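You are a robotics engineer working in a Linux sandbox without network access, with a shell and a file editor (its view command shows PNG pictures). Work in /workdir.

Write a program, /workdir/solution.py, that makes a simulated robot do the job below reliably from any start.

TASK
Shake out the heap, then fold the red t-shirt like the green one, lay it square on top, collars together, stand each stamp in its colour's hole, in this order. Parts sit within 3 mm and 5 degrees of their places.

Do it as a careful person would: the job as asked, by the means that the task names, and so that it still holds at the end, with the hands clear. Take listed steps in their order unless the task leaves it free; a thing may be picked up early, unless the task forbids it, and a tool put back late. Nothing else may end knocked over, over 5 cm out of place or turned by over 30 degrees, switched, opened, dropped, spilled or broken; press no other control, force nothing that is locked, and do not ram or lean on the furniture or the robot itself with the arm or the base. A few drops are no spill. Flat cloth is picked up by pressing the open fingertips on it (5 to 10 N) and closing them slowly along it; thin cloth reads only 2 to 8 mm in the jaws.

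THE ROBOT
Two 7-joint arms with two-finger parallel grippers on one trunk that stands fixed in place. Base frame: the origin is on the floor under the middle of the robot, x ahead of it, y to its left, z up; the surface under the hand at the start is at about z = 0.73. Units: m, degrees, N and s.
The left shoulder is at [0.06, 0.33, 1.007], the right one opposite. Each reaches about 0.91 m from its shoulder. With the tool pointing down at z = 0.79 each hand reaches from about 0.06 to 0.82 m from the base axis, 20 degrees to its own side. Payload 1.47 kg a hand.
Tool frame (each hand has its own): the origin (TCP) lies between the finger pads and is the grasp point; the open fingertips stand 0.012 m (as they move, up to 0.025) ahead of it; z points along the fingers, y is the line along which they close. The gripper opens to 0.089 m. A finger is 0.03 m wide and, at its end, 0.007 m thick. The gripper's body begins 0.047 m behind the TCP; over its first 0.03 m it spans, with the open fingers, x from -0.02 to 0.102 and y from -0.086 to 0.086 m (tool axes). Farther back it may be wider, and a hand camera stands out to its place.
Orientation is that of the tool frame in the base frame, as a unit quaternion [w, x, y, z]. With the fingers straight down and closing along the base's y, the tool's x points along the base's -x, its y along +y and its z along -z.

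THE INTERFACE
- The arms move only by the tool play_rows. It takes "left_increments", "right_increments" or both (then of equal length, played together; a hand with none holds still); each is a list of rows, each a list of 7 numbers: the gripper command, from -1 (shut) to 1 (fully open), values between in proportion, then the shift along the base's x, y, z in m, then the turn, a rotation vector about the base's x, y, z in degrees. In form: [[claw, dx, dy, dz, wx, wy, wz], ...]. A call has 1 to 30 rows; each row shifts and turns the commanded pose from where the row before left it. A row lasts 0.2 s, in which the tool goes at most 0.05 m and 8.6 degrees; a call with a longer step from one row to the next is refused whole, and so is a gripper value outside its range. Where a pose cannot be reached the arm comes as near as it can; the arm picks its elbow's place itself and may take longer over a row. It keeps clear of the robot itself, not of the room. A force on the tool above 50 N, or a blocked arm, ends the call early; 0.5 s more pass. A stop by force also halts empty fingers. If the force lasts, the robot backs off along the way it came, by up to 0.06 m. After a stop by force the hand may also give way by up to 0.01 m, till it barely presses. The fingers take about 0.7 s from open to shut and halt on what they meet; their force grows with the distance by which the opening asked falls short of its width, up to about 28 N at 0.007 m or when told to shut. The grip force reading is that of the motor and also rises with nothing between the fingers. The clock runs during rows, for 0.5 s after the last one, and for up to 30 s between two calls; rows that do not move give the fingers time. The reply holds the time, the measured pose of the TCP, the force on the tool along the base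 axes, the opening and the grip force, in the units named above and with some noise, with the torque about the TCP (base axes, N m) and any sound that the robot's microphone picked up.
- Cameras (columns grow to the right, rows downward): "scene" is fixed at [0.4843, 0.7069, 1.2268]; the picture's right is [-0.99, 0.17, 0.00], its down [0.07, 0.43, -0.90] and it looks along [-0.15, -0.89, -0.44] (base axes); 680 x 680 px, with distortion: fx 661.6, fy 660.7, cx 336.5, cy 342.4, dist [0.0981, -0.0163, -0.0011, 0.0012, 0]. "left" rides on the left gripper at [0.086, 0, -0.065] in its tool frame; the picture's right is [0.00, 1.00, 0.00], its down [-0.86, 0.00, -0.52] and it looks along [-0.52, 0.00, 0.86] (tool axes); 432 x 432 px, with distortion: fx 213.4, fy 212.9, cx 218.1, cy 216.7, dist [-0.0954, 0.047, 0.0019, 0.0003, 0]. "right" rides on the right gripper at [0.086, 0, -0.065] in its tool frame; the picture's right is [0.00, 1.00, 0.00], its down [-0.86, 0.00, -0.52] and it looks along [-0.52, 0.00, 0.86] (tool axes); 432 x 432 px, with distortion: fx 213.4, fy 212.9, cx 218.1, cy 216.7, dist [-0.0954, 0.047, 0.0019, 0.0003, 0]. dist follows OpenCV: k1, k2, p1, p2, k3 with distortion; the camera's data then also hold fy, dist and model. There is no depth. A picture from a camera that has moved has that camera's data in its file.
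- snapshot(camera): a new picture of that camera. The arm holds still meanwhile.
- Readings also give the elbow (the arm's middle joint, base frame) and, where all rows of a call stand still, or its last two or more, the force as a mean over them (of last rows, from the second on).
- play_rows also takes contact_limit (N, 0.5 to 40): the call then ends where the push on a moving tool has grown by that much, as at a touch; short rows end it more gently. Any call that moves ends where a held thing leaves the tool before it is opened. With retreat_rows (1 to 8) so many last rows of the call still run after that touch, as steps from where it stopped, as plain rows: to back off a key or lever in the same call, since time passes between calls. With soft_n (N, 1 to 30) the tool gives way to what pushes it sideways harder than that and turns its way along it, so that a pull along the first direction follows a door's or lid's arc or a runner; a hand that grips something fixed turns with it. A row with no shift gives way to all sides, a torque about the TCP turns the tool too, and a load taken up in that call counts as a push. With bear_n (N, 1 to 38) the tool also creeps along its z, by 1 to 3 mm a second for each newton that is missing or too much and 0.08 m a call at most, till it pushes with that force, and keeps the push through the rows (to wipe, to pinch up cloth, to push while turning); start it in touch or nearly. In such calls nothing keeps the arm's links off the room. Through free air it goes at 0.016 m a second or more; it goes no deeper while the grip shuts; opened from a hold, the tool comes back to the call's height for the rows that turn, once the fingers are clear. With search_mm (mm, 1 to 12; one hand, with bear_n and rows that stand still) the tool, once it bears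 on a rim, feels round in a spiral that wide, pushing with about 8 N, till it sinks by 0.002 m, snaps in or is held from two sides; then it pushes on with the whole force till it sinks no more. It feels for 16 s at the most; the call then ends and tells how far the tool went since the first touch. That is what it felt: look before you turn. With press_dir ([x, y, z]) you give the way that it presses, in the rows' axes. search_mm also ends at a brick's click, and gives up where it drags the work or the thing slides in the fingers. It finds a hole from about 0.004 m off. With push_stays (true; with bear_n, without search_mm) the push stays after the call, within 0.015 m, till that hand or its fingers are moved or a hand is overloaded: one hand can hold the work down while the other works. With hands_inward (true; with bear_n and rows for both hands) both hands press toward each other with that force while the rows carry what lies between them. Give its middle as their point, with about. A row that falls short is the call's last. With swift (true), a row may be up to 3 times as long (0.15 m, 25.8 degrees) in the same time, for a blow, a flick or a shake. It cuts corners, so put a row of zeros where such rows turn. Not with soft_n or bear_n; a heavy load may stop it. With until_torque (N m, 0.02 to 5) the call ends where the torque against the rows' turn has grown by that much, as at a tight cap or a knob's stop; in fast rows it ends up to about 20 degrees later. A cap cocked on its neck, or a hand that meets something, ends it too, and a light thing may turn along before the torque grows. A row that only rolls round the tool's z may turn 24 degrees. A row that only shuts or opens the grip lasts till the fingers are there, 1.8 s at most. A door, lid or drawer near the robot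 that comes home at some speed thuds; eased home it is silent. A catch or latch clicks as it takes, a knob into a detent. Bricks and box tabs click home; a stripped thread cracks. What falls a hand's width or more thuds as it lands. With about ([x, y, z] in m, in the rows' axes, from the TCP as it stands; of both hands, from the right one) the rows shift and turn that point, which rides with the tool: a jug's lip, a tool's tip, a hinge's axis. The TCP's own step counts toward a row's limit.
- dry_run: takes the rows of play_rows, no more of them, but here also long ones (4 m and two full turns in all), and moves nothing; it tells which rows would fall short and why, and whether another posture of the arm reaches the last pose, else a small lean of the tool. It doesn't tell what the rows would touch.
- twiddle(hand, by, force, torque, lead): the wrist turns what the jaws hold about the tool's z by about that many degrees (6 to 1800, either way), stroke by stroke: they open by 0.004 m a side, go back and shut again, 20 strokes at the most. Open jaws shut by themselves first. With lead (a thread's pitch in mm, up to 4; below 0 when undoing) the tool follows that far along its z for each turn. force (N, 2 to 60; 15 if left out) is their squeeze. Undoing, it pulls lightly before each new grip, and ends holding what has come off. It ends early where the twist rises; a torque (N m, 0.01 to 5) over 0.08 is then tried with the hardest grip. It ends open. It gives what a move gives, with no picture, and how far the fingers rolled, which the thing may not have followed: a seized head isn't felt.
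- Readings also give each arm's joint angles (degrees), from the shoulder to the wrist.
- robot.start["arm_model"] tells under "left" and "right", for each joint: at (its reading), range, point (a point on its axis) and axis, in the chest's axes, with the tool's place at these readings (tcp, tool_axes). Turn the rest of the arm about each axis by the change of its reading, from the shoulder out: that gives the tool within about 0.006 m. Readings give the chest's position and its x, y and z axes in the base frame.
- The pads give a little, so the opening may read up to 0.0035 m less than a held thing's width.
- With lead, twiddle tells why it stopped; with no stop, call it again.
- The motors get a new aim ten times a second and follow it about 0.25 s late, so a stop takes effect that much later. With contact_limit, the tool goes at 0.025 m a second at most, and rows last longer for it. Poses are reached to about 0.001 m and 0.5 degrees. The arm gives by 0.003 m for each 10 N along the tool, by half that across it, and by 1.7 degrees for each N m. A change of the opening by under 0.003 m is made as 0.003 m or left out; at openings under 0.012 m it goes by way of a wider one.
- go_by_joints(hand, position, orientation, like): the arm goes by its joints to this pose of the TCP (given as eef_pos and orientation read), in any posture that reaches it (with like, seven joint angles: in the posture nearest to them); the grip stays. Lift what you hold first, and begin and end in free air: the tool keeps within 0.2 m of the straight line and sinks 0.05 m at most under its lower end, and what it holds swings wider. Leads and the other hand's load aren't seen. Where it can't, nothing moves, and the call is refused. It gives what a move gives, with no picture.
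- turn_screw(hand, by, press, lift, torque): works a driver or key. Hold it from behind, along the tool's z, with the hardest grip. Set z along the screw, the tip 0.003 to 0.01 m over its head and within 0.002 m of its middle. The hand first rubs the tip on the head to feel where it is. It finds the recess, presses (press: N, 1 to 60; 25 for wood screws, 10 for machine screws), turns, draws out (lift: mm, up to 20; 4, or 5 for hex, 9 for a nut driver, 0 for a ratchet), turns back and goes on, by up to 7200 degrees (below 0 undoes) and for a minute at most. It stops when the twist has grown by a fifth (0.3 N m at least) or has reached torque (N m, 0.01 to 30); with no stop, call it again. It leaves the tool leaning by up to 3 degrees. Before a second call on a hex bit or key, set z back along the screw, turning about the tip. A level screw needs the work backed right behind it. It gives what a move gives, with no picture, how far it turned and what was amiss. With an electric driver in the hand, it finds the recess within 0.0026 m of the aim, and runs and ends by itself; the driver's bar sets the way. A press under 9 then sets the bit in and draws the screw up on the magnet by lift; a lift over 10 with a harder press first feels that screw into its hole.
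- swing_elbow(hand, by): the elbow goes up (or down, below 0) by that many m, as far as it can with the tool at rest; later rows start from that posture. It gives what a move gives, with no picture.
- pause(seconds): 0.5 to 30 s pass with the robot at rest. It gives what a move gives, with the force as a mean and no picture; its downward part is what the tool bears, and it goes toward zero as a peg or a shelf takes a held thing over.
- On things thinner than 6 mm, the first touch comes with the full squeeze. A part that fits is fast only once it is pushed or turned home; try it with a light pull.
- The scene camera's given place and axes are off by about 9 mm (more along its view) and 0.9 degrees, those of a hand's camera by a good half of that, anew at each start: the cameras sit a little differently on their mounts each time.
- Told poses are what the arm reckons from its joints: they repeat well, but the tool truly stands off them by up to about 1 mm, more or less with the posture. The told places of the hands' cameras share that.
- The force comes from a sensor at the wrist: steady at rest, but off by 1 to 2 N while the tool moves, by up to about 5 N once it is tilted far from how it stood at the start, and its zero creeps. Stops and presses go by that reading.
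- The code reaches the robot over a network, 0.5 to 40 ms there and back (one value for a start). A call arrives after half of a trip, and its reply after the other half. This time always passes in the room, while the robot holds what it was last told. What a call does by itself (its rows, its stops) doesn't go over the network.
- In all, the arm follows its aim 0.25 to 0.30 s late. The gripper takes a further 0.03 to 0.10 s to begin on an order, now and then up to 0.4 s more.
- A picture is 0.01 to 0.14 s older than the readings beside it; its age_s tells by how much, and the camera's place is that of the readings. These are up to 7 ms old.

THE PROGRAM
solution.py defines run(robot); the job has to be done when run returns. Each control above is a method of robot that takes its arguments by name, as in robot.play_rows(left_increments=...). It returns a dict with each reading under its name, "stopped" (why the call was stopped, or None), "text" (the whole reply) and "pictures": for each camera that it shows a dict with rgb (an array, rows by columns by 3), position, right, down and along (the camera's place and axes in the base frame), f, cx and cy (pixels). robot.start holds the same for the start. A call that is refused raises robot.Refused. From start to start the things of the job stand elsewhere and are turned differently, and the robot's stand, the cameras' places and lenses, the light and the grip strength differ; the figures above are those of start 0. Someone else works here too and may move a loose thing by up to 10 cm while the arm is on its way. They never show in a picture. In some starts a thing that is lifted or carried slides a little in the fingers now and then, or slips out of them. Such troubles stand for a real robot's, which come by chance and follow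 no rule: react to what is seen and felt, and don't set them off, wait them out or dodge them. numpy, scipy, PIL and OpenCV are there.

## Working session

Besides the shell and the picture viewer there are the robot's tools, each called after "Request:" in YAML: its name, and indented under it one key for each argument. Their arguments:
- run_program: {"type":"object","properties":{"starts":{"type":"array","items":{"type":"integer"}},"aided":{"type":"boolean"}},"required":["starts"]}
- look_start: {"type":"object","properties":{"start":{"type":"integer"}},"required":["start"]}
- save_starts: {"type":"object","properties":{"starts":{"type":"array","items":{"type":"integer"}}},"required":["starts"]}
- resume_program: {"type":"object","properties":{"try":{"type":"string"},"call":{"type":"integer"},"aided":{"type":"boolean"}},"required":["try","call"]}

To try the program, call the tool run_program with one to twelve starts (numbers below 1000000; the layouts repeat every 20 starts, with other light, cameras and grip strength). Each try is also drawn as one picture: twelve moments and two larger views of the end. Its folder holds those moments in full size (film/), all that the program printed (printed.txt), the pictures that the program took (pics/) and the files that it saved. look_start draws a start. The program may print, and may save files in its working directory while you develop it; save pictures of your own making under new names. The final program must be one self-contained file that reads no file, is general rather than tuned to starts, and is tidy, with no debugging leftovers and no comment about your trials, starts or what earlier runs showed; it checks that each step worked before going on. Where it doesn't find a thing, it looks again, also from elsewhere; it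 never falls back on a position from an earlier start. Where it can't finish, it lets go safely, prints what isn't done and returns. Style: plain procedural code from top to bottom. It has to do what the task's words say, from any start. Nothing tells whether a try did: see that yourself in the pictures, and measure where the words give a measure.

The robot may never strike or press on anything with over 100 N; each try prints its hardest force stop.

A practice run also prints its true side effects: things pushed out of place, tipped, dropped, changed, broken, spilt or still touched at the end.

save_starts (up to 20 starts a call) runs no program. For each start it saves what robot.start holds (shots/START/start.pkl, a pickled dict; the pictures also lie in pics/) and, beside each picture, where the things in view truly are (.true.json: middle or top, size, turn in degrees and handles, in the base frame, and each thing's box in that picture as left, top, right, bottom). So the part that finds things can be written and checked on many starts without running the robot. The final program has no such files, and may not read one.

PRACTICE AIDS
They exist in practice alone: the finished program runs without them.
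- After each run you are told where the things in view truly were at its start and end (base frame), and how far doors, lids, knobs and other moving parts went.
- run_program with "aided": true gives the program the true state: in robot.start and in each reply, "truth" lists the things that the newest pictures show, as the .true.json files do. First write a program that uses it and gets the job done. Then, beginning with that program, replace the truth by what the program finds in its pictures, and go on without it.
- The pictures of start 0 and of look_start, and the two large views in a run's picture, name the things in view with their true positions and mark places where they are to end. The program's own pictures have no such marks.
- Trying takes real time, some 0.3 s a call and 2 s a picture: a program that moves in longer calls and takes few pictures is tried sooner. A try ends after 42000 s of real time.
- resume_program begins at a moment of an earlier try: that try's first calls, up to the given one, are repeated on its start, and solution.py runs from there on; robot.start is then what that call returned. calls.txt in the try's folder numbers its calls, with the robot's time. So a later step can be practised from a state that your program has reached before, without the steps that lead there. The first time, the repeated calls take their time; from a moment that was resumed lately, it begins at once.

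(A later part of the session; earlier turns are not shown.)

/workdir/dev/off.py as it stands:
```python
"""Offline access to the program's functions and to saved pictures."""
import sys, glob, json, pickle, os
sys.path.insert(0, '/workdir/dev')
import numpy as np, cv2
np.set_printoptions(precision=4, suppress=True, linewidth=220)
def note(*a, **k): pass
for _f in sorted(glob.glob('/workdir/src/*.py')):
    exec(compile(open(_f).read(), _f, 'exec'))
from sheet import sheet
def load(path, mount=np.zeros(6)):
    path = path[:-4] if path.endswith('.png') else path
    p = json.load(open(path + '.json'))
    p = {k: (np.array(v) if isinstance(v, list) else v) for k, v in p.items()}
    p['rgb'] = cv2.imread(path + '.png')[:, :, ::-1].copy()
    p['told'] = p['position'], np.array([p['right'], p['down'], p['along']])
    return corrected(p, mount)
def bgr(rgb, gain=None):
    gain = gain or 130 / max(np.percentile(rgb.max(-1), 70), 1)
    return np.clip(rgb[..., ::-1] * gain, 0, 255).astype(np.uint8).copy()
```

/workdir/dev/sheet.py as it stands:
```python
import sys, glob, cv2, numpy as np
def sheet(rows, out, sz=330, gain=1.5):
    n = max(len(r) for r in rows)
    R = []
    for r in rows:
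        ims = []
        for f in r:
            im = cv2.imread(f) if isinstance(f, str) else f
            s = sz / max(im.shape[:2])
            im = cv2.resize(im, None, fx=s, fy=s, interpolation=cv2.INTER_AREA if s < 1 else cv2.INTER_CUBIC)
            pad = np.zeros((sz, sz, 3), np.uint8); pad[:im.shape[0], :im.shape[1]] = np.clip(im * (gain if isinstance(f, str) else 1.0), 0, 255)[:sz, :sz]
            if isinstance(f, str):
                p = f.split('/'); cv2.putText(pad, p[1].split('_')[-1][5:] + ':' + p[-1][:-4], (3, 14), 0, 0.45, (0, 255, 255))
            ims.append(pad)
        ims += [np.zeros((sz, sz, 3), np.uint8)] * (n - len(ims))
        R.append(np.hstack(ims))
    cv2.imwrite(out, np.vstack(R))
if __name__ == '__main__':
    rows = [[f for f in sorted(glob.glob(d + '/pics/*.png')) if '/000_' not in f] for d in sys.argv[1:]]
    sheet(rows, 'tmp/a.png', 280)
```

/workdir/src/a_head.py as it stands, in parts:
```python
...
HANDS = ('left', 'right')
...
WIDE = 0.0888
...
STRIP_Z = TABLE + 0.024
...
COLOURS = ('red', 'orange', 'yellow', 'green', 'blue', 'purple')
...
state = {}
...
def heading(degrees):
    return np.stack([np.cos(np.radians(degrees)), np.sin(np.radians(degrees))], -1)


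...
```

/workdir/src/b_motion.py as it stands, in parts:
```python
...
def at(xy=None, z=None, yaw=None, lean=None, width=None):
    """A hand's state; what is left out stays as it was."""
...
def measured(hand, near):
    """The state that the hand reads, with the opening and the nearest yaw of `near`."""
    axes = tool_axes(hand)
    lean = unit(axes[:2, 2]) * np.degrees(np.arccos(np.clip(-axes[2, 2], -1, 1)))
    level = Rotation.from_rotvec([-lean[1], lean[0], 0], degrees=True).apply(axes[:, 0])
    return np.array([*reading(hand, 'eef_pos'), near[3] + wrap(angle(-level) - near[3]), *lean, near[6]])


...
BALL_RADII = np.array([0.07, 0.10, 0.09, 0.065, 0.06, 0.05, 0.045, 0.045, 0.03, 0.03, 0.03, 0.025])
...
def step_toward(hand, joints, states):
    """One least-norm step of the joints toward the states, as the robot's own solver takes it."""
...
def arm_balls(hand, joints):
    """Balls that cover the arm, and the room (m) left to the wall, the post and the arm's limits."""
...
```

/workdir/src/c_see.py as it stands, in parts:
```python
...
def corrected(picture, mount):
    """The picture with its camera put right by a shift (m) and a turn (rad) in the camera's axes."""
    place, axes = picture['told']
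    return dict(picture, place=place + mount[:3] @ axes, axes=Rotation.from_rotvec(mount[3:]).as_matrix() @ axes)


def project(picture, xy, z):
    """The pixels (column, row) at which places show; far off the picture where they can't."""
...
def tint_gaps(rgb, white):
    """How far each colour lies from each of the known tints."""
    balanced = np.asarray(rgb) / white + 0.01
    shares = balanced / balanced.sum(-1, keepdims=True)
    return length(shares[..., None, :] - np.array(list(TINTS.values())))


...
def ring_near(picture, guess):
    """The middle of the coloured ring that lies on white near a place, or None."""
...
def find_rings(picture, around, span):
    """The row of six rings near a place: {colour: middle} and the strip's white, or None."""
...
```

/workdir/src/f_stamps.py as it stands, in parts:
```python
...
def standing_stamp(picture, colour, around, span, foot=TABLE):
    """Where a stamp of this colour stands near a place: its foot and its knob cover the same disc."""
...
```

```bash
cd /workdir; grep -E 'began|ended' runs/007_start0/log.txt runs/008_start9/log.txt; grep -E 'calibrate|wall' runs/00[78]*/log.txt | cut -c6-200; grep -vE 'look (right|left)' runs/007_start1/log.txt | sed -n '60,130p' | cut -c1-260
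```

```text
runs/007_start0/log.txt:  * began 1798781564.7069
runs/007_start0/log.txt:  * ended 1798781804.1996
runs/008_start9/log.txt:  * began 1798781840.8877
runs/008_start9/log.txt:  * ended 1798782046.9473
007_start0/log.txt:  * calibrate right 30 [-0.0018  0.0031 -0.0026 -0.0034  0.0097  0.0058] 0.122 [ 0.4813 -0.1255] [ 0.2514 -0.1269]
007_start0/log.txt:  * calibrate left 26 [-0.0013 -0.0021 -0.0068 -0.0117 -0.0083  0.0011] 0.1157 [ 0.4815 -0.1275] [ 0.2521 -0.1281]
007_start0/log.txt:  * wall -0.444
007_start1/log.txt:  * calibrate right 30 [-0.0024  0.0014  0.0079  0.0026  0.005  -0.0011] 0.1464 [ 0.4818 -0.1279] [ 0.251  -0.1277]
007_start1/log.txt:  * calibrate left 30 [ 0.0005 -0.0026 -0.0038  0.0144 -0.0074  0.0279] 0.2424 [ 0.4816 -0.1257] [ 0.2519 -0.1315]
007_start1/log.txt:  * wall -0.41
007_start2/log.txt:  * calibrate right 29 [0.0066 0.0057 0.0021 0.012  0.0004 0.0125] 0.1612 [ 0.4815 -0.1271] [ 0.2509 -0.1301]
007_start2/log.txt:  * calibrate left 24 [ 0.0008 -0.0002  0.0082 -0.0003 -0.0099  0.0062] 0.0724 [ 0.4808 -0.1267] [ 0.2525 -0.1285]
007_start2/log.txt:  * wall -0.454
007_start3/log.txt:  * calibrate right 30 [ 0.0043  0.0003  0.0024 -0.0025 -0.0109  0.0244] 0.1801 [ 0.4808 -0.1243] [ 0.2513 -0.1325]
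007_start3/log.txt:  * calibrate left 29 [ 0.0011 -0.0022 -0.0043 -0.0066 -0.0026  0.0039] 0.0958 [ 0.4818 -0.1278] [ 0.2522 -0.1277]
007_start3/log.txt:  * wall -0.47
007_start4/log.txt:  * calibrate right 30 [-0.0036  0.0027  0.0067 -0.0078 -0.0044  0.003 ] 0.1015 [ 0.4815 -0.1281] [ 0.2509 -0.13  ]
007_start4/log.txt:  * calibrate left 30 [ 0.0026 -0.0016 -0.0018  0.0011  0.006  -0.0012] 0.0732 [ 0.4807 -0.1278] [ 0.2511 -0.1277]
007_start4/log.txt:  * wall -0.45
007_start5/log.txt:  * calibrate right 30 [-0.007   0.0035  0.0015 -0.0074  0.0101 -0.0098] 0.1009 [ 0.4808 -0.1287] [ 0.2508 -0.1292]
007_start5/log.txt:  * calibrate left 30 [ 0.0014  0.002   0.0067  0.003  -0.0038 -0.0234] 0.3243 [ 0.4813 -0.1293] [ 0.2512 -0.1245]
007_start5/log.txt:  * wall -0.44
008_start13/log.txt:  * calibrate right 29 [ 0.0026  0.0026  0.0035 -0.001   0.0031 -0.0076] 0.1369 [ 0.4815 -0.3287] [ 0.2519 -0.3266]
008_start13/log.txt:  * calibrate left 29 [-0.0057 -0.0037  0.0009  0.0029 -0.0041 -0.0217] 0.1264 [ 0.4826 -0.3306] [ 0.2522 -0.3251]
008_start13/log.txt:  * wall -0.3
008_start15/log.txt:  * calibrate right 22 [ 0.004   0.0006 -0.0096 -0.0063 -0.0009  0.0328] 0.2715 [ 0.4832 -0.1234] [ 0.2524 -0.1312]
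008_start15/log.txt:  * calibrate left 28 [-0.0034 -0.0018  0.0044  0.0032 -0.0062 -0.0141] 0.0694 [ 0.4821 -0.1294] [ 0.2523 -0.1262]
008_start15/log.txt:  * wall -0.474
008_start9/log.txt:  * calibrate right 29 [ 0.0016  0.003  -0.0034 -0.0031 -0.0042  0.006 ] 0.1558 [ 0.4835 -0.1256] [ 0.2533 -0.1296]
008_start9/log.txt:  * calibrate left 30 [ 0.0031 -0.0019  0.0007 -0.0049 -0.0123  0.0214] 0.2371 [ 0.4812 -0.1262] [ 0.2516 -0.131 ]
008_start9/log.txt:  * wall -0.474
#56 play_rows n=6 t=104.6 dt=1.7 real=1 | r [ 0.5279 -0.1789  1.0443] w=0.0888 F=[0.2, -0.7, -0.1] J=[-44, -29, 54, 129, 37, 46, -27]
#57 SNAP right
#58 play_rows n=5 t=106.3 dt=1.7 real=1 | r [ 0.52   -0.2706  1.1202] w=0.0888 F=[-0.1, 0.0, 0.2] J=[-61, -4, 65, 94, 4, 88, -13]
#59 go_by_joints n=0 t=107.8 dt=1.5 real=1 | r [ 0.5199 -0.2697  1.1199] w=0.0888 F=[-0.1, 0.1, 0.0] J=[-61, -5, 65, 94, 4, 88, 2]
#60 play_rows n=6 t=109.5 dt=1.7 real=1 | r [ 0.5718 -0.312   1.0441] w=0.0888 F=[0.0, -0.5, -0.3] J=[-54, -20, 51, 126, 26, 42, -19]
#61 SNAP right
#62 play_rows n=5 t=111.1 dt=1.6 real=1 | r [ 0.5198 -0.2704  1.1206] w=0.0888 F=[-0.7, 0.4, 0.0] J=[-62, -5, 66, 94, 5, 88, 2]
#63 go_by_joints n=0 t=112.9 dt=1.8 real=1 | r [ 0.5198 -0.2697  1.1205] w=0.0888 F=[0.0, 0.3, 0.4] J=[-57, -4, 62, 94, 4, 88, -32]
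#64 play_rows n=7 t=114.8 dt=1.9 real=1 | r [ 0.4524 -0.0463  1.0649] w=0.0888 F=[0.0, -0.2, 0.2] J=[-42, -30, 63, 115, 33, 67, -24]
#65 SNAP right
#66 play_rows n=6 t=116.6 dt=1.8 real=1 | r [ 0.5202 -0.27    1.1202] w=0.0888 F=[-0.2, 0.9, 0.3] J=[-58, -5, 62, 94, 4, 88, -32]
  * stamps {'red': array([ 0.6753, -0.1345]), 'orange': array([ 0.5958, -0.1775]), 'yellow': array([ 0.6107, -0.4126]), 'purple': array([ 0.5719, -0.2789]), 'green': array([ 0.6484, -0.184 ])}
  * stamp purple [ 0.5719 -0.2789] 0.0061 [  0.5719  -0.2789   0.86   330.      20.7846 -12.       0.044 ] [ -62.   -5.   66.   94.    5.   88. -146.]
#67 go_by_joints n=0 t=120.4 dt=3.8 real=2 | r [ 0.5204 -0.2696  1.12  ] w=0.0888 F=[0.0, 0.2, 0.0] J=[-53, -4, 58, 94, 3, 88, -145]
#68 play_rows n=9 t=122.3 dt=1.9 real=1 | r [ 0.5697 -0.2813  0.8702] w=0.044 F=[0.0, -0.3, -0.2] J=[-50, 14, 60, 130, -51, 35, -102]
   > the right forearm leant on something, up to 26 N
   > stops so far: 1
   > stopped in row 8 (right hand): the arm was blocked; the commanded pose is now the measured one
#69 SNAP right
  * close look [ 0.5749 -0.2802]
#70 play_rows n=6 t=124.3 dt=2.0 real=1 | r [ 0.5752 -0.2775  0.872 ] w=0.044 F=[0.2, -0.4, -0.5] J=[-42, 13, 53, 129, -49, 34, -103]
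   > the right forearm leant on something, up to 64 N
   > hardest press of base, trunk or arm so far: 61 N
   > stops so far: 2
   > stopped in row 2 (right hand): the arm was blocked (forearm on something outside); the commanded pose is now the measured one
#71 play_rows n=6 t=126.0 dt=1.7 real=1 | r [ 0.5202 -0.2698  1.1209] w=0.0888 F=[-0.2, 0.1, 0.3] J=[-47, -4, 52, 94, 3, 88, -145]
   > hardest press of base, trunk or arm so far: 61 N
   > stops so far: 2
#72 go_by_joints n=0 t=129.6 dt=3.6 real=2 | r [ 0.52   -0.2698  1.1201] w=0.0888 F=[0.0, 0.1, 0.0] J=[-56, -4, 61, 94, 3, 88, -3]
   > hardest press of base, trunk or arm so far: 61 N
   > stops so far: 2
#73 play_rows n=4 t=130.9 dt=1.3 real=1 | r [ 0.5405 -0.2665  1.0648] w=0.0888 F=[0.1, -0.3, 0.0] J=[-56, -20, 55, 116, 21, 62, -16]
   > hardest press of base, trunk or arm so far: 61 N
   > stops so far: 2
#74 SNAP right
#75 play_rows n=3 t=132.1 dt=1.2 real=1 | r [ 0.5207 -0.2702  1.1202] w=0.0888 F=[0.0, 0.0, 0.1] J=[-61, -4, 65, 94, 4, 88, -3]
   > hardest press of base, trunk or arm so far: 61 N
   > stops so far: 2
#76 go_by_joints n=0 t=133.3 dt=1.2 real=1 | r [ 0.5202 -0.2696  1.1201] w=0.0888 F=[0.0, 0.2, -0.1] J=[-59, -4, 64, 94, 3, 88, -13]
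   > hardest press of base, trunk or arm so far: 61 N
   > stops so far: 2
#77 play_rows n=6 t=135.1 dt=1.8 real=1 | r [ 0.5285 -0.1785  1.0439] w=0.0888 F=[0.1, -0.5, -0.2] J=[-44, -29, 54, 129, 38, 46, -27]
   > hardest press of base, trunk or arm so far: 61 N
   > stops so far: 2
#78 SNAP right
#79 play_rows n=5 t=136.8 dt=1.7 real=1 | r [ 0.5202 -0.2704  1.1203] w=0.0888 F=[-0.1, 0.3, -0.1] J=[-59, -5, 63, 94, 4, 88, -14]
   > hardest press of base, trunk or arm so far: 61 N
   > stops so far: 2
#80 go_by_joints n=0 t=138.2 dt=1.4 real=1 | r [ 0.5201 -0.2699  1.1202] w=0.0888 F=[0.0, 0.3, 0.0] J=[-60, -5, 64, 94, 4, 88, 2]
   > hardest press of base, trunk or arm so far: 61 N
   > stops so far: 2
#81 play_rows n=6 t=139.9 dt=1.7 real=1 | r [ 0.5715 -0.3121  1.0444] w=0.0888 F=[-0.1, -0.5, 0.0] J=[-55, -20, 52, 126, 26, 42, -19]
   > hardest press of base, trunk or arm so far: 61 N
   > stops so far: 2
#82 SNAP right
#83 play_rows n=5 t=141.7 dt=1.8 real=1 | r [ 0.5204 -0.2695  1.1205] w=0.0888 F=[0.1, 0.0, 0.1] J=[-60, -5, 65, 94, 4, 88, 2]
   > hardest press of base, trunk or arm so far: 61 N
   > stops so far: 2
#84 go_by_joints n=0 t=143.4 dt=1.7 real=1 | r [ 0.5203 -0.2694  1.1203] w=0.0888 F=[0.1, 0.3, 0.0] J=[-56, -4, 61, 94, 3, 88, -31]
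   > hardest press of base, trunk or arm so far: 61 N
   > stops so far: 2
#85 play_rows n=7 t=145.4 dt=2.0 real=1 | r [ 0.4525 -0.046   1.0652] w=0.0888 F=[0.0, 0.0, -0.1] J=[-42, -30, 63, 115, 33, 67, -24]
   > hardest press of base, trunk or arm so far: 61 N
   > stops so far: 2
#86 SNAP right
#87 play_rows n=6 t=147.9 dt=2.5 real=1 | r [ 0.5195 -0.2695  1.1193] w=0.0888 F=[0.0, 0.2, 0.1] J=[-58, -5, 62, 94, 4, 88, -32]
   > hardest press of base, trunk or arm so far: 61 N
   > stops so far: 2
  * stamp purple [ 0.5717 -0.2791] 0.0061 [  0.5717  -0.2791   0.86   330.      20.7846 -12.       0.044 ] [ -62.   -5.   66.   94.    5.   88. -146.]
#88 go_by_joints n=0 t=152.4 dt=4.5 real=3 | r [ 0.5202 -0.27    1.1202] w=0.0888 F=[0.0, 0.1, -0.1] J=[-53, -4, 58, 94, 3, 88, -145]
   > hardest press of base, trunk or arm so far: 61 N
```

```bash
cd /workdir && cat >> dev/off.py <<'EOF'
def calls(d):
    f = open(d + '/calls.pkl', 'rb'); out = []
    while True:
        try: out.append(pickle.load(f))
        except EOFError: return out
def shots(d):
    """{call number: picture as the program had it (with 'truth')}"""
    cs = calls(d); files = [f for f in sorted(glob.glob(d + '/pics/*.png')) if '/000_' not in f]
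    out = {}
    snaps = [(i + 1, c) for i, c in enumerate(cs) if c[0] == 'snapshot']
    for (n, c), f in zip(snaps, files):
        cam = c[1]['camera']; st = c[3]
        p = load(f, st['mount'].get(cam, np.zeros(6))); p['white'] = (st['white'] or {}).get(cam); p['cam'] = cam
        p['truth'] = {t['name']: t for t in c[2].get('truth', [])}; p['rings'] = st['rings']
        out[n] = p
    return out
def use_model(k):
    st = pickle.load(open(f'/workdir/shots/{k % 20}/start.pkl', 'rb'))
    state.update(reply=st, model=st['arm_model'], chest=np.array(st['chest position']), wall=-0.48 - 0.2 * (k % 20 == 13))
    state['aim'] = {h: measured(h, at(yaw=0, width=WIDE)) for h in HANDS}
    return st
EOF
python3 - <<'EOF'
import sys,time; sys.path.insert(0,'/workdir/dev')
from off import *
use_model(1)
cs=calls('runs/007_start1')
for n in (67,68,70):
    r=cs[n-1][2]; q=np.array([r['right_joint angles']]); b,room=arm_balls('right',q); print(n,q,r['right_elbow'],b[0,:6,1],room)
a=np.array([0.52,-0.27,1.12,330,0,0,0]); b=np.array([0.5719,-0.2789,0.86,330,20.78,-12,0])
for q0 in ([-62,-5,66,94,5,88,-146],[-53,-4,58,94,3,88,-145]):
  for K in (4,8,32):
    q=np.array([q0],float)
    for _ in range(5): q=step_toward('right',q,a[None])
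    for s in np.linspace(a,b,K+1)[1:]: q=step_toward('right',step_toward('right',q,s[None]),s[None])
    print(K,q.round(),arm_balls('right',q)[0][0,:6,1])
print(json.load(open(sorted(glob.glob('runs/007_start1/pics/*.json'))[8])))
EOF
grep -c . runs/007_start1/log.txt; grep -h -B1 'leant' runs/00[78]*/log.txt | grep -o 'J=.*\|up to.*' | paste - - | head -40
```

```text
67 [[ -53.3   -3.6   58.5   93.9    3.1   88.  -145.2]] [0.101, -0.3101, 1.301] [-0.3203 -0.3106 -0.2991 -0.2876 -0.2761 -0.2693] [0.0596]
68 [[ -49.7   13.9   59.5  129.8  -50.8   34.7 -102. ]] [0.1571, -0.374, 1.2849] [-0.3522 -0.3743 -0.3456 -0.3169 -0.2882 -0.2513] [0.0057]
70 [[ -42.5   12.8   52.6  129.   -49.    33.6 -103.4]] [0.1589, -0.364, 1.2859] [-0.3472 -0.3642 -0.337  -0.3098 -0.2825 -0.2462] [0.0158]
4 [[-113.  -16.  122.  134.   -7.   19. -132.]] [-0.2902 -0.2504 -0.2522 -0.254  -0.2559 -0.2496]
8 [[-113.  -15.  121.  134.   -8.   20. -131.]] [-0.2911 -0.252  -0.2532 -0.2545 -0.2557 -0.2484]
32 [[-50.  17.  60. 130. -57.  35. -97.]] [-0.3575 -0.385  -0.3532 -0.3215 -0.2898 -0.2484]
4 [[-53.  16.  63. 130. -57.  35. -97.]] [-0.3579 -0.3857 -0.3539 -0.3222 -0.2905 -0.2504]
8 [[-47.  16.  57. 130. -55.  33. -98.]] [-0.3541 -0.3781 -0.3484 -0.3187 -0.289  -0.2484]
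32 [[-45.  15.  54. 130. -54.  33. -99.]] [-0.3517 -0.3734 -0.3451 -0.3167 -0.2884 -0.2484]
{'position': [0.3486, -0.2291, 1.0367], 'right': [0.9785, -0.2065, -0.0015], 'down': [-0.2062, -0.976, -0.0694], 'along': [0.0128, 0.0682, -0.9976], 'f': 213.4, 'cx': 218.1, 'cy': 216.7, 'fy': 212.9, 'dist': [-0.0954, 0.047, 0.0019, 0.0003, 0], 'model': 'radial', 'age_s': 0.04}
380
J=[-45, 18, 61, 129, -57, 45, -78]	up to 28 N
J=[-39, 17, 55, 128, -56, 44, -78]	up to 60 N
J=[-46, 17, 62, 129, -56, 44, -79]	up to 24 N
J=[-38, 16, 54, 128, -55, 43, -79]	up to 61 N
J=[-50, 14, 60, 130, -51, 35, -102]	up to 26 N
J=[-42, 13, 53, 129, -49, 34, -103]	up to 64 N
J=[-42, 12, 52, 130, -48, 33, -104]	up to 26 N
J=[-32, 17, 40, 129, -57, 31, -96]	up to 64 N
J=[-14, 45, 20, 85, 3, 68, -134]	up to 19 N
J=[-14, 45, 20, 85, 3, 68, -134]	up to 23 N
J=[-14, 43, 21, 84, 4, 71, -134]	up to 22 N
J=[-16, -2, 23, 94, 0, 88, -128]	up to 23 N
```

```bash
cd /workdir && python3 - <<'EOF'
import sys,time; sys.path.insert(0,'/workdir/dev')
from off import *
for d in ('runs/007_start1','runs/007_start5','runs/008_start15'):
  sh=shots(d); pics=list(sh.values())
  for hand,ps in (('right',pics[1:6]),('left',pics[6:11])):
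    S=[]
    for p in ps:
        f=find_rings(p,(0.367,-0.125),0.25)
        if f: S+=[(p,k,project(p,m,STRIP_Z)) for k,m in enumerate([ring_near(p,g) for g in f[0].values()]) if m is not None]
    for prior in (0.2,0.02):
      def errors(g):
        off=[project(corrected(p,g[:6]),g[6+2*k:8+2*k],STRIP_Z)-px for p,k,px in S]
        return np.r_[np.ravel(off),prior*g[:6]/np.repeat([0.006,0.012],3)]
      fit=least_squares(errors,np.r_[np.zeros(6),np.linspace((0.48,-0.127),(0.25,-0.127),6).ravel()],x_scale=0.001)
      cov=np.linalg.inv(fit.jac.T@fit.jac)*0.15**2
      print(d[-3:],hand,fit.x[:6],np.std(fit.fun[:-6]).round(3),fit.x[6:8],fit.x[-2:],np.sqrt(np.diag(cov))[:6])
    print(fit.fun[:-6].reshape(-1,2).T.round(1))
EOF
ls runs/007_start1/film; grep -B1 leant runs/00[78]*/log.txt | grep -F -- '-14, 4' | cut -c1-200
```

```text
rt1 right [-0.0024  0.0014  0.0079  0.0026  0.005  -0.001 ] 0.149 [ 0.4818 -0.1279] [ 0.251  -0.1277] [0.0002 0.0003 0.0008 0.0006 0.0016 0.0052]
rt1 right [-0.0024  0.0013  0.0081  0.0026  0.0054 -0.0023] 0.149 [ 0.4817 -0.128 ] [ 0.2511 -0.1276] [0.0002 0.0003 0.0008 0.0006 0.0019 0.0064]
[[ 0.1  0.1  0.1  0.1  0.1  0.1 -0.3 -0.1  0.   0.  -0.1 -0.2  0.1  0.1  0.1  0.2  0.1  0.1  0.   0.1  0.2  0.2  0.  -0.1 -0.3 -0.2 -0.2 -0.1 -0.1 -0.1]
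 [-0.   0.   0.   0.   0.1  0.1 -0.2 -0.1  0.   0.  -0.  -0.1  0.3  0.3  0.2  0.3  0.2  0.2 -0.   0.   0.1  0.1  0.  -0.  -0.2 -0.3 -0.2 -0.3 -0.2 -0.2]]
rt1 left [ 0.0005 -0.0026 -0.0038  0.0144 -0.0075  0.0279] 0.244 [ 0.4816 -0.1257] [ 0.2519 -0.1315] [0.0002 0.0003 0.0009 0.0006 0.0018 0.0058]
rt1 left [ 0.0005 -0.0027 -0.0037  0.0146 -0.0138  0.0495] 0.237 [ 0.4815 -0.1231] [ 0.2521 -0.1341] [0.0002 0.0003 0.0009 0.0006 0.0023 0.0076]
[[-0.2 -0.2 -0.1 -0.2 -0.2 -0.2 -0.1 -0.2 -0.3 -0.3 -0.3 -0.2  0.  -0.1 -0.2 -0.2 -0.1  0.1 -0.  -0.  -0.   0.   0.1  0.1  0.4  0.5  0.6  0.6  0.4  0.1]
 [-0.  -0.  -0.1 -0.  -0.  -0.  -0.2 -0.   0.   0.   0.  -0.1  0.3  0.3  0.3  0.3  0.4  0.5 -0.3 -0.2 -0.2 -0.2 -0.1 -0.2 -0.4 -0.2 -0.   0.1  0.  -0.1]]
rt5 right [-0.007   0.0035  0.0015 -0.0074  0.0101 -0.0098] 0.094 [ 0.4808 -0.1287] [ 0.2508 -0.1292] [0.0002 0.0003 0.0008 0.0006 0.0016 0.0052]
rt5 right [-0.007   0.0035  0.0015 -0.0074  0.0119 -0.0163] 0.092 [ 0.4808 -0.1295] [ 0.2509 -0.1285] [0.0002 0.0003 0.0008 0.0006 0.0019 0.0065]
[[-0.   0.1 -0.1 -0.  -0.   0.  -0.3 -0.1  0.   0.   0.  -0.1  0.2  0.1  0.2  0.1  0.1  0.1 -0.2 -0.1 -0.1 -0.  -0.  -0.1 -0.1  0.   0.1  0.1  0.1  0.1]
 [ 0.   0.1  0.1  0.1  0.1  0.1  0.   0.   0.1  0.1  0.2  0.1  0.  -0.  -0.  -0.  -0.  -0.1 -0.1 -0.1 -0.   0.   0.  -0.  -0.1 -0.1 -0.1 -0.1 -0.  -0.1]]
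rt5 left [ 0.0014  0.002   0.0067  0.003  -0.0038 -0.0234] 0.335 [ 0.4813 -0.1293] [ 0.2512 -0.1245] [0.0002 0.0003 0.0008 0.0006 0.0017 0.0053]
rt5 left [ 0.0013  0.002   0.0067  0.0032 -0.0002 -0.0359] 0.333 [ 0.4813 -0.1308] [ 0.2513 -0.123 ] [0.0002 0.0003 0.0008 0.0006 0.0021 0.0068]
[[ 0.1  0.2  0.2  0.2  0.2  0.3  0.2  0.2  0.2  0.1  0.1  0.  -0.1  0.1  0.2  0.2  0.2  0.1  0.2  0.3  0.3  0.2  0.2  0.1 -0.4 -0.6 -0.8 -0.8 -0.8 -0.6]
 [-0.1 -0.1 -0.1 -0.  -0.   0.  -0.2 -0.3 -0.3 -0.3 -0.2 -0.1 -0.4 -0.3 -0.3 -0.3 -0.3 -0.3  0.2  0.1  0.1  0.1  0.1  0.2  0.8  0.7  0.5  0.4  0.4  0.4]]
00_0s.png
01_21s.png
02_41s.png
03_60s.png
04_78s.png
05_96s.png
06_124s.png
07_148s.png
08_176s.png
09_209s.png
10_256s.png
11_286s.png
runs/007_start5/log.txt-#70 play_rows n=4 t=129.0 dt=2.8 real=2 | r [ 0.6185 -0.2572  0.7837] w=0.044 F=[0.3, -0.3, 0.6] J=[-14, 45, 20, 85, 3, 68, -134]
runs/007_start5/log.txt-#71 play_rows n=1 t=130.5 dt=1.5 real=1 | r [ 0.6185 -0.256   0.7842] w=0.0217 F=[0.4, -1.2, 4.0] J=[-14, 45, 20, 85, 3, 68, -134]
runs/007_start5/log.txt-#72 play_rows n=17 t=131.6 dt=1.1 real=1 | r [ 0.6185 -0.2567  0.8129] w=0.0217 F=[0.1, -0.6, 0.2] J=[-14, 43, 21, 84, 4, 71, -134]Traceback (most recent call last):
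  File "<stdin>", line 15, in <module>
    ainv = _umath_linalg.inv(a, signature=signature)
    raise LinAlgError("Singular matrix")
numpy.linalg.LinAlgError: Singular matrix
```

```bash
cd /workdir && python3 - <<'EOF'
import sys,time; sys.path.insert(0,'/workdir/dev')
from off import *
rows=[]
ims=[]
for k in (2,4,7,9,13,16):
    st=use_model(k); p=load(f'shots/{k}/pics/000_scene'); im=bgr(p['rgb'],1.7)
    for h in HANDS:
        b=arm_balls(h,np.array([st[h+'_joint angles']]))[0][0]
        for c,r in zip(b,BALL_RADII):
            u=project(p,c[:2],c[2]); dist=(c-p['place'])@p['axes'][2]
            if u[0]>-5000: cv2.circle(im,tuple(int(v) for v in u),int(r*p['f']/dist),(0,255,0) if h=='right' else (255,255,0),1)
    ims.append(im)
sheet([ims[:3],ims[3:]],'tmp/a.png',600)
EOF
```

```text
(no output)
```

View /workdir/tmp/a.png

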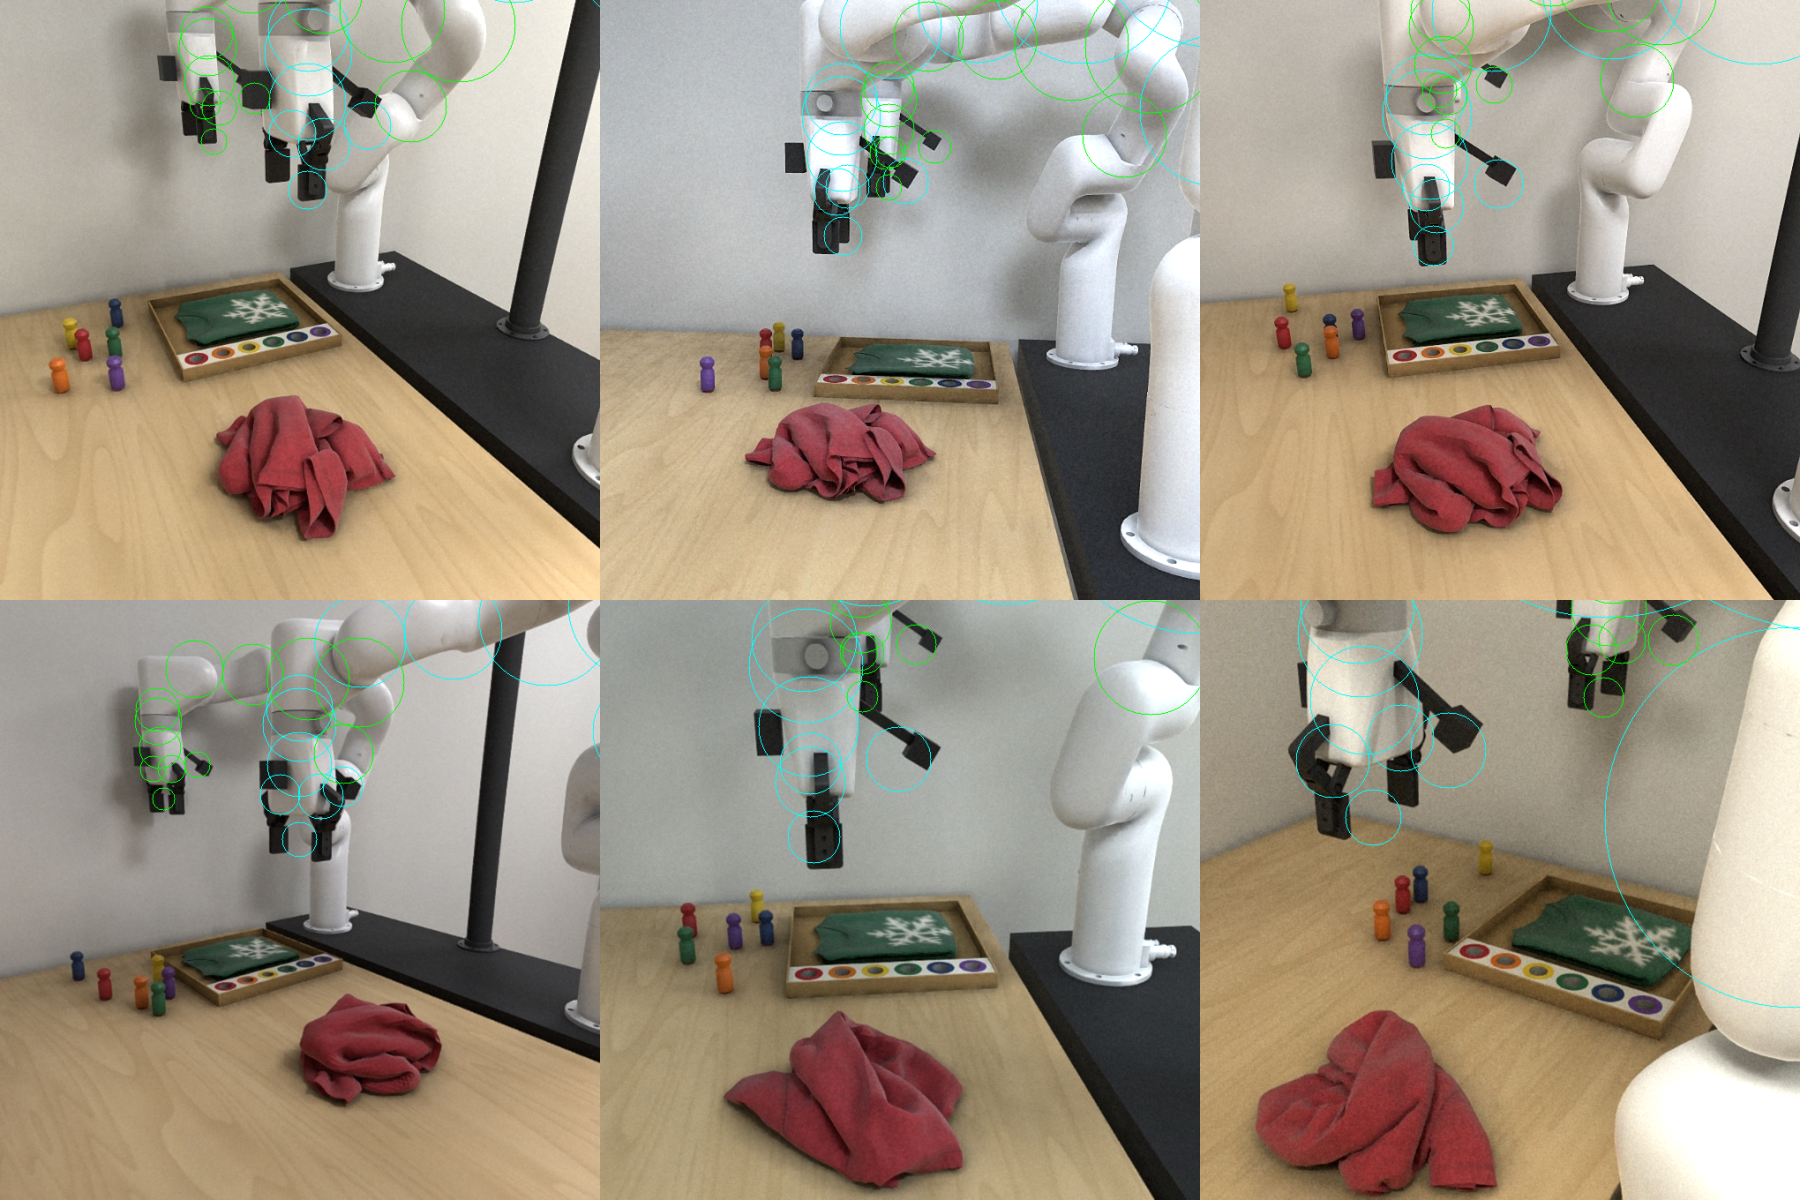

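```bash
cd /workdir && grep -E '\* (stamp|close|hole|depth)|stopped|felt|search' runs/007_start4/log.txt | cut -c1-220 | tail -32; python3 - <<'EOF'
import sys,time; sys.path.insert(0,'/workdir/dev')
from off import *
ims=[]
for d in ('runs/007_start1','runs/007_start0','runs/008_start9'):
    sh=shots(d); pics=list(sh.values()); p=pics[12]
    lab=tint_gaps(p['rgb'].astype(np.float32),p['white']).argmin(-1)
    pal=np.array([[0,0,255],[0,128,255],[0,255,255],[0,200,0],[255,0,0],[255,0,160],[120,150,170],[40,80,110],[230,230,230]],np.uint8)
    ims.append([bgr(p['rgb']),pal[lab]])
    for c in COLOURS:
        t=np.array(p['truth'][c+' peg stamp']['centre'][:2]); s=standing_stamp(p,c,(0.607,-0.258),0.28)
        print(c, None if s is None else s-t, end='; ')
    print()
sheet([[a for a,b in ims],[b for a,b in ims]],'tmp/a.png',560)
EOF
```

```text
  * close look [ 0.6845 -0.1131]
  * hole [ 0.251  -0.1299] None
   > stopped in row 4 (right hand): the force on the tool changed by as much as was asked; the commanded pose now lies on the row's line, as far along as the tool got
  * depth 0.0177
   > stopped in row 3 (right hand): it sank and bears again, or is held from two sides; the commanded pose is now the measured one
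  * depth -0.0003
  * stamp green [ 0.5809 -0.1298] 0.0257 [  0.5809  -0.1298   0.86   300.       0.      -0.       0.044 ] [   7.   -2.    0.   94.    0.   88. -113.]
  * close look [ 0.5804 -0.1306]
  * hole [ 0.3429 -0.1291] [ 0.3411 -0.1298]
   > stopped in row 4 (right hand): the force on the tool changed by as much as was asked; the commanded pose now lies on the row's line, as far along as the tool got
  * depth 0.0181
   > stopped in row 3 (right hand): it sank and bears again, or is held from two sides; the commanded pose is now the measured one
  * depth 0.0001
  * stamp yellow [ 0.6235 -0.359 ] 0.0257 [  0.6235  -0.359    0.86   225.      -8.4853  -8.4853   0.044 ] [  7.  -2.   0.  94.   0.  88. -38.]
  * close look [ 0.6197 -0.3602]
  * hole [ 0.3891 -0.1288] [ 0.3854 -0.1303]
   > stopped in row 3 (right hand): the force on the tool changed by as much as was asked; the commanded pose now lies on the row's line, as far along as the tool got
  * depth 0.0206
   > stopped in row 3 (right hand): it sank and bears again, or is held from two sides; the commanded pose is now the measured one
  * depth 0.002
  * stamp orange [ 0.6062 -0.1833] 0.0257 [  0.6062  -0.1833   0.86   180.      -0.       0.       0.044 ] [ 7. -2. -0. 94.  0. 88.  7.]
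  * close look [ 0.6043 -0.1867]
  * hole [ 0.4352 -0.1284] [ 0.4294 -0.1298]
   > stopped in row 4 (right hand): the force on the tool changed by as much as was asked; the commanded pose now lies on the row's line, as far along as the tool got
  * depth 0.0169
  * depth -0.0005
  * stamp red [ 0.6358 -0.3047] 0.0257 [  0.6358  -0.3047   0.86   180.      -0.       0.       0.044 ] [ 7. -2. -0. 94.  0. 88.  7.]
  * close look [ 0.6319 -0.3032]
  * hole [ 0.4812 -0.128 ] None
   > stopped in row 4 (right hand): the force on the tool changed by as much as was asked; the commanded pose now lies on the row's line, as far along as the tool got
  * depth 0.0178
  * depth 0.0177
red [0.001  0.0035]; orange [-0.0004  0.003 ]; yellow [-0.0004 -0.0028]; green None; blue None; purple [-0.002  0.   ]; 
red [0.0007 0.0035]; orange [-0.0012  0.0035]; yellow [0.0023 0.0016]; green None; blue None; purple [-0.0029  0.0015]; 
red [0.0031 0.001 ]; orange [0.0006 0.002 ]; yellow [-0.0014 -0.0014]; green None; blue None; purple None; 
```

View /workdir/tmp/a.png

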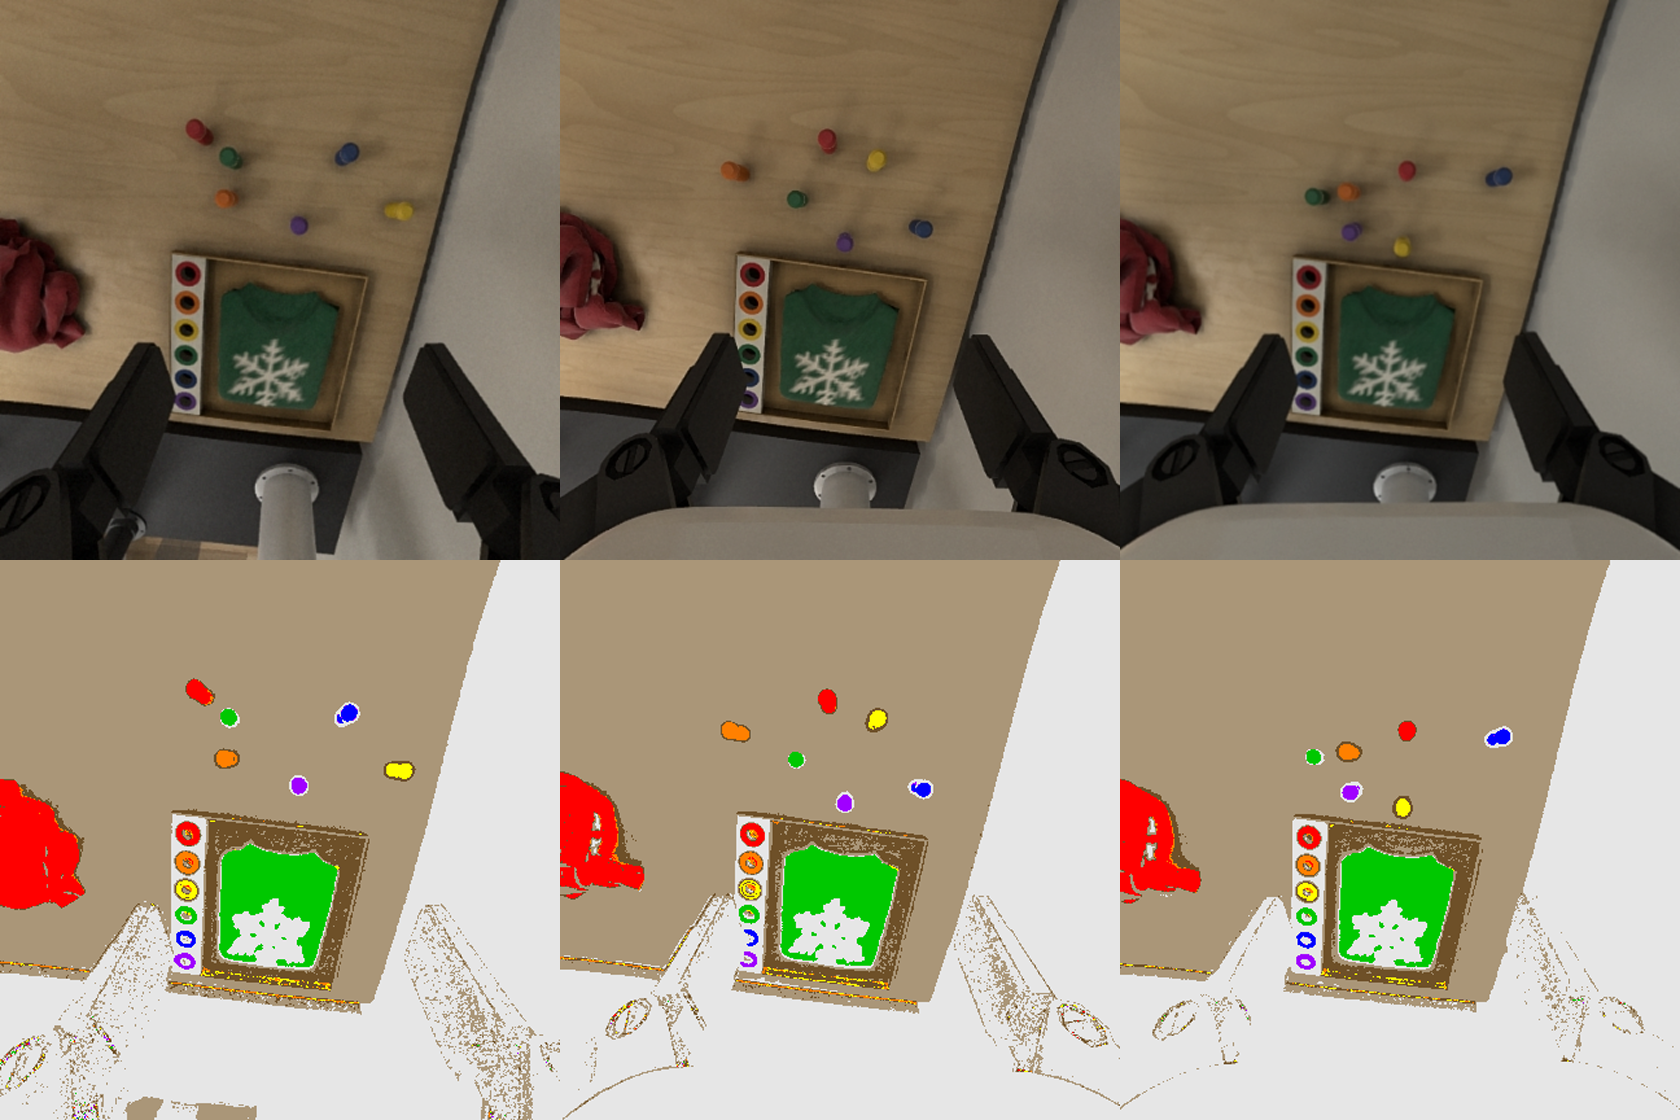

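```bash
cd /workdir && python3 - <<'EOF'
import sys,time,re; sys.path.insert(0,'/workdir/dev')
from off import *
d='runs/007_start4'; sh=shots(d)
lines=open(d+'/log.txt').read().split('\n'); ims=[]; ims2=[]
for i,l in enumerate(lines):
    if '* stamp ' in l: col=l.split()[2]
    if 'close look' in l or '* hole' in l:
        n=int(lines[i-1].split()[0][1:]); p=sh[n]; t=p['truth'].get(col+' peg stamp')
        if t is None: continue
        c=np.array(t['centre']); u=project(p,c[:2],c[2]).astype(int)
        K=5; x0,y0=u-60
        im=cv2.resize(bgr(p['rgb'])[y0:y0+120,x0:x0+120],None,fx=K,fy=K,interpolation=cv2.INTER_CUBIC)
        for z in (-0.028,0.022,0.028):
            q=project(p,c[:2]+0.011*heading(np.arange(0,360,10)),c[2]+z)
            for v in q: cv2.circle(im,tuple(((v-[x0,y0]+0.5)*K).astype(int)),1,(255,255,255),-1)
        (ims if 'close' in l else ims2).append(im)
p=load('shots/16/pics/000_scene'); ims2.append(cv2.resize(bgr(p['rgb'],1.7)[260:440,160:340],None,fx=3,fy=3,interpolation=cv2.INTER_CUBIC))
sheet([ims[:4],ims2[:3]+ims2[-1:]],'tmp/a.png',450)
EOF
```

```text
(no output)
```

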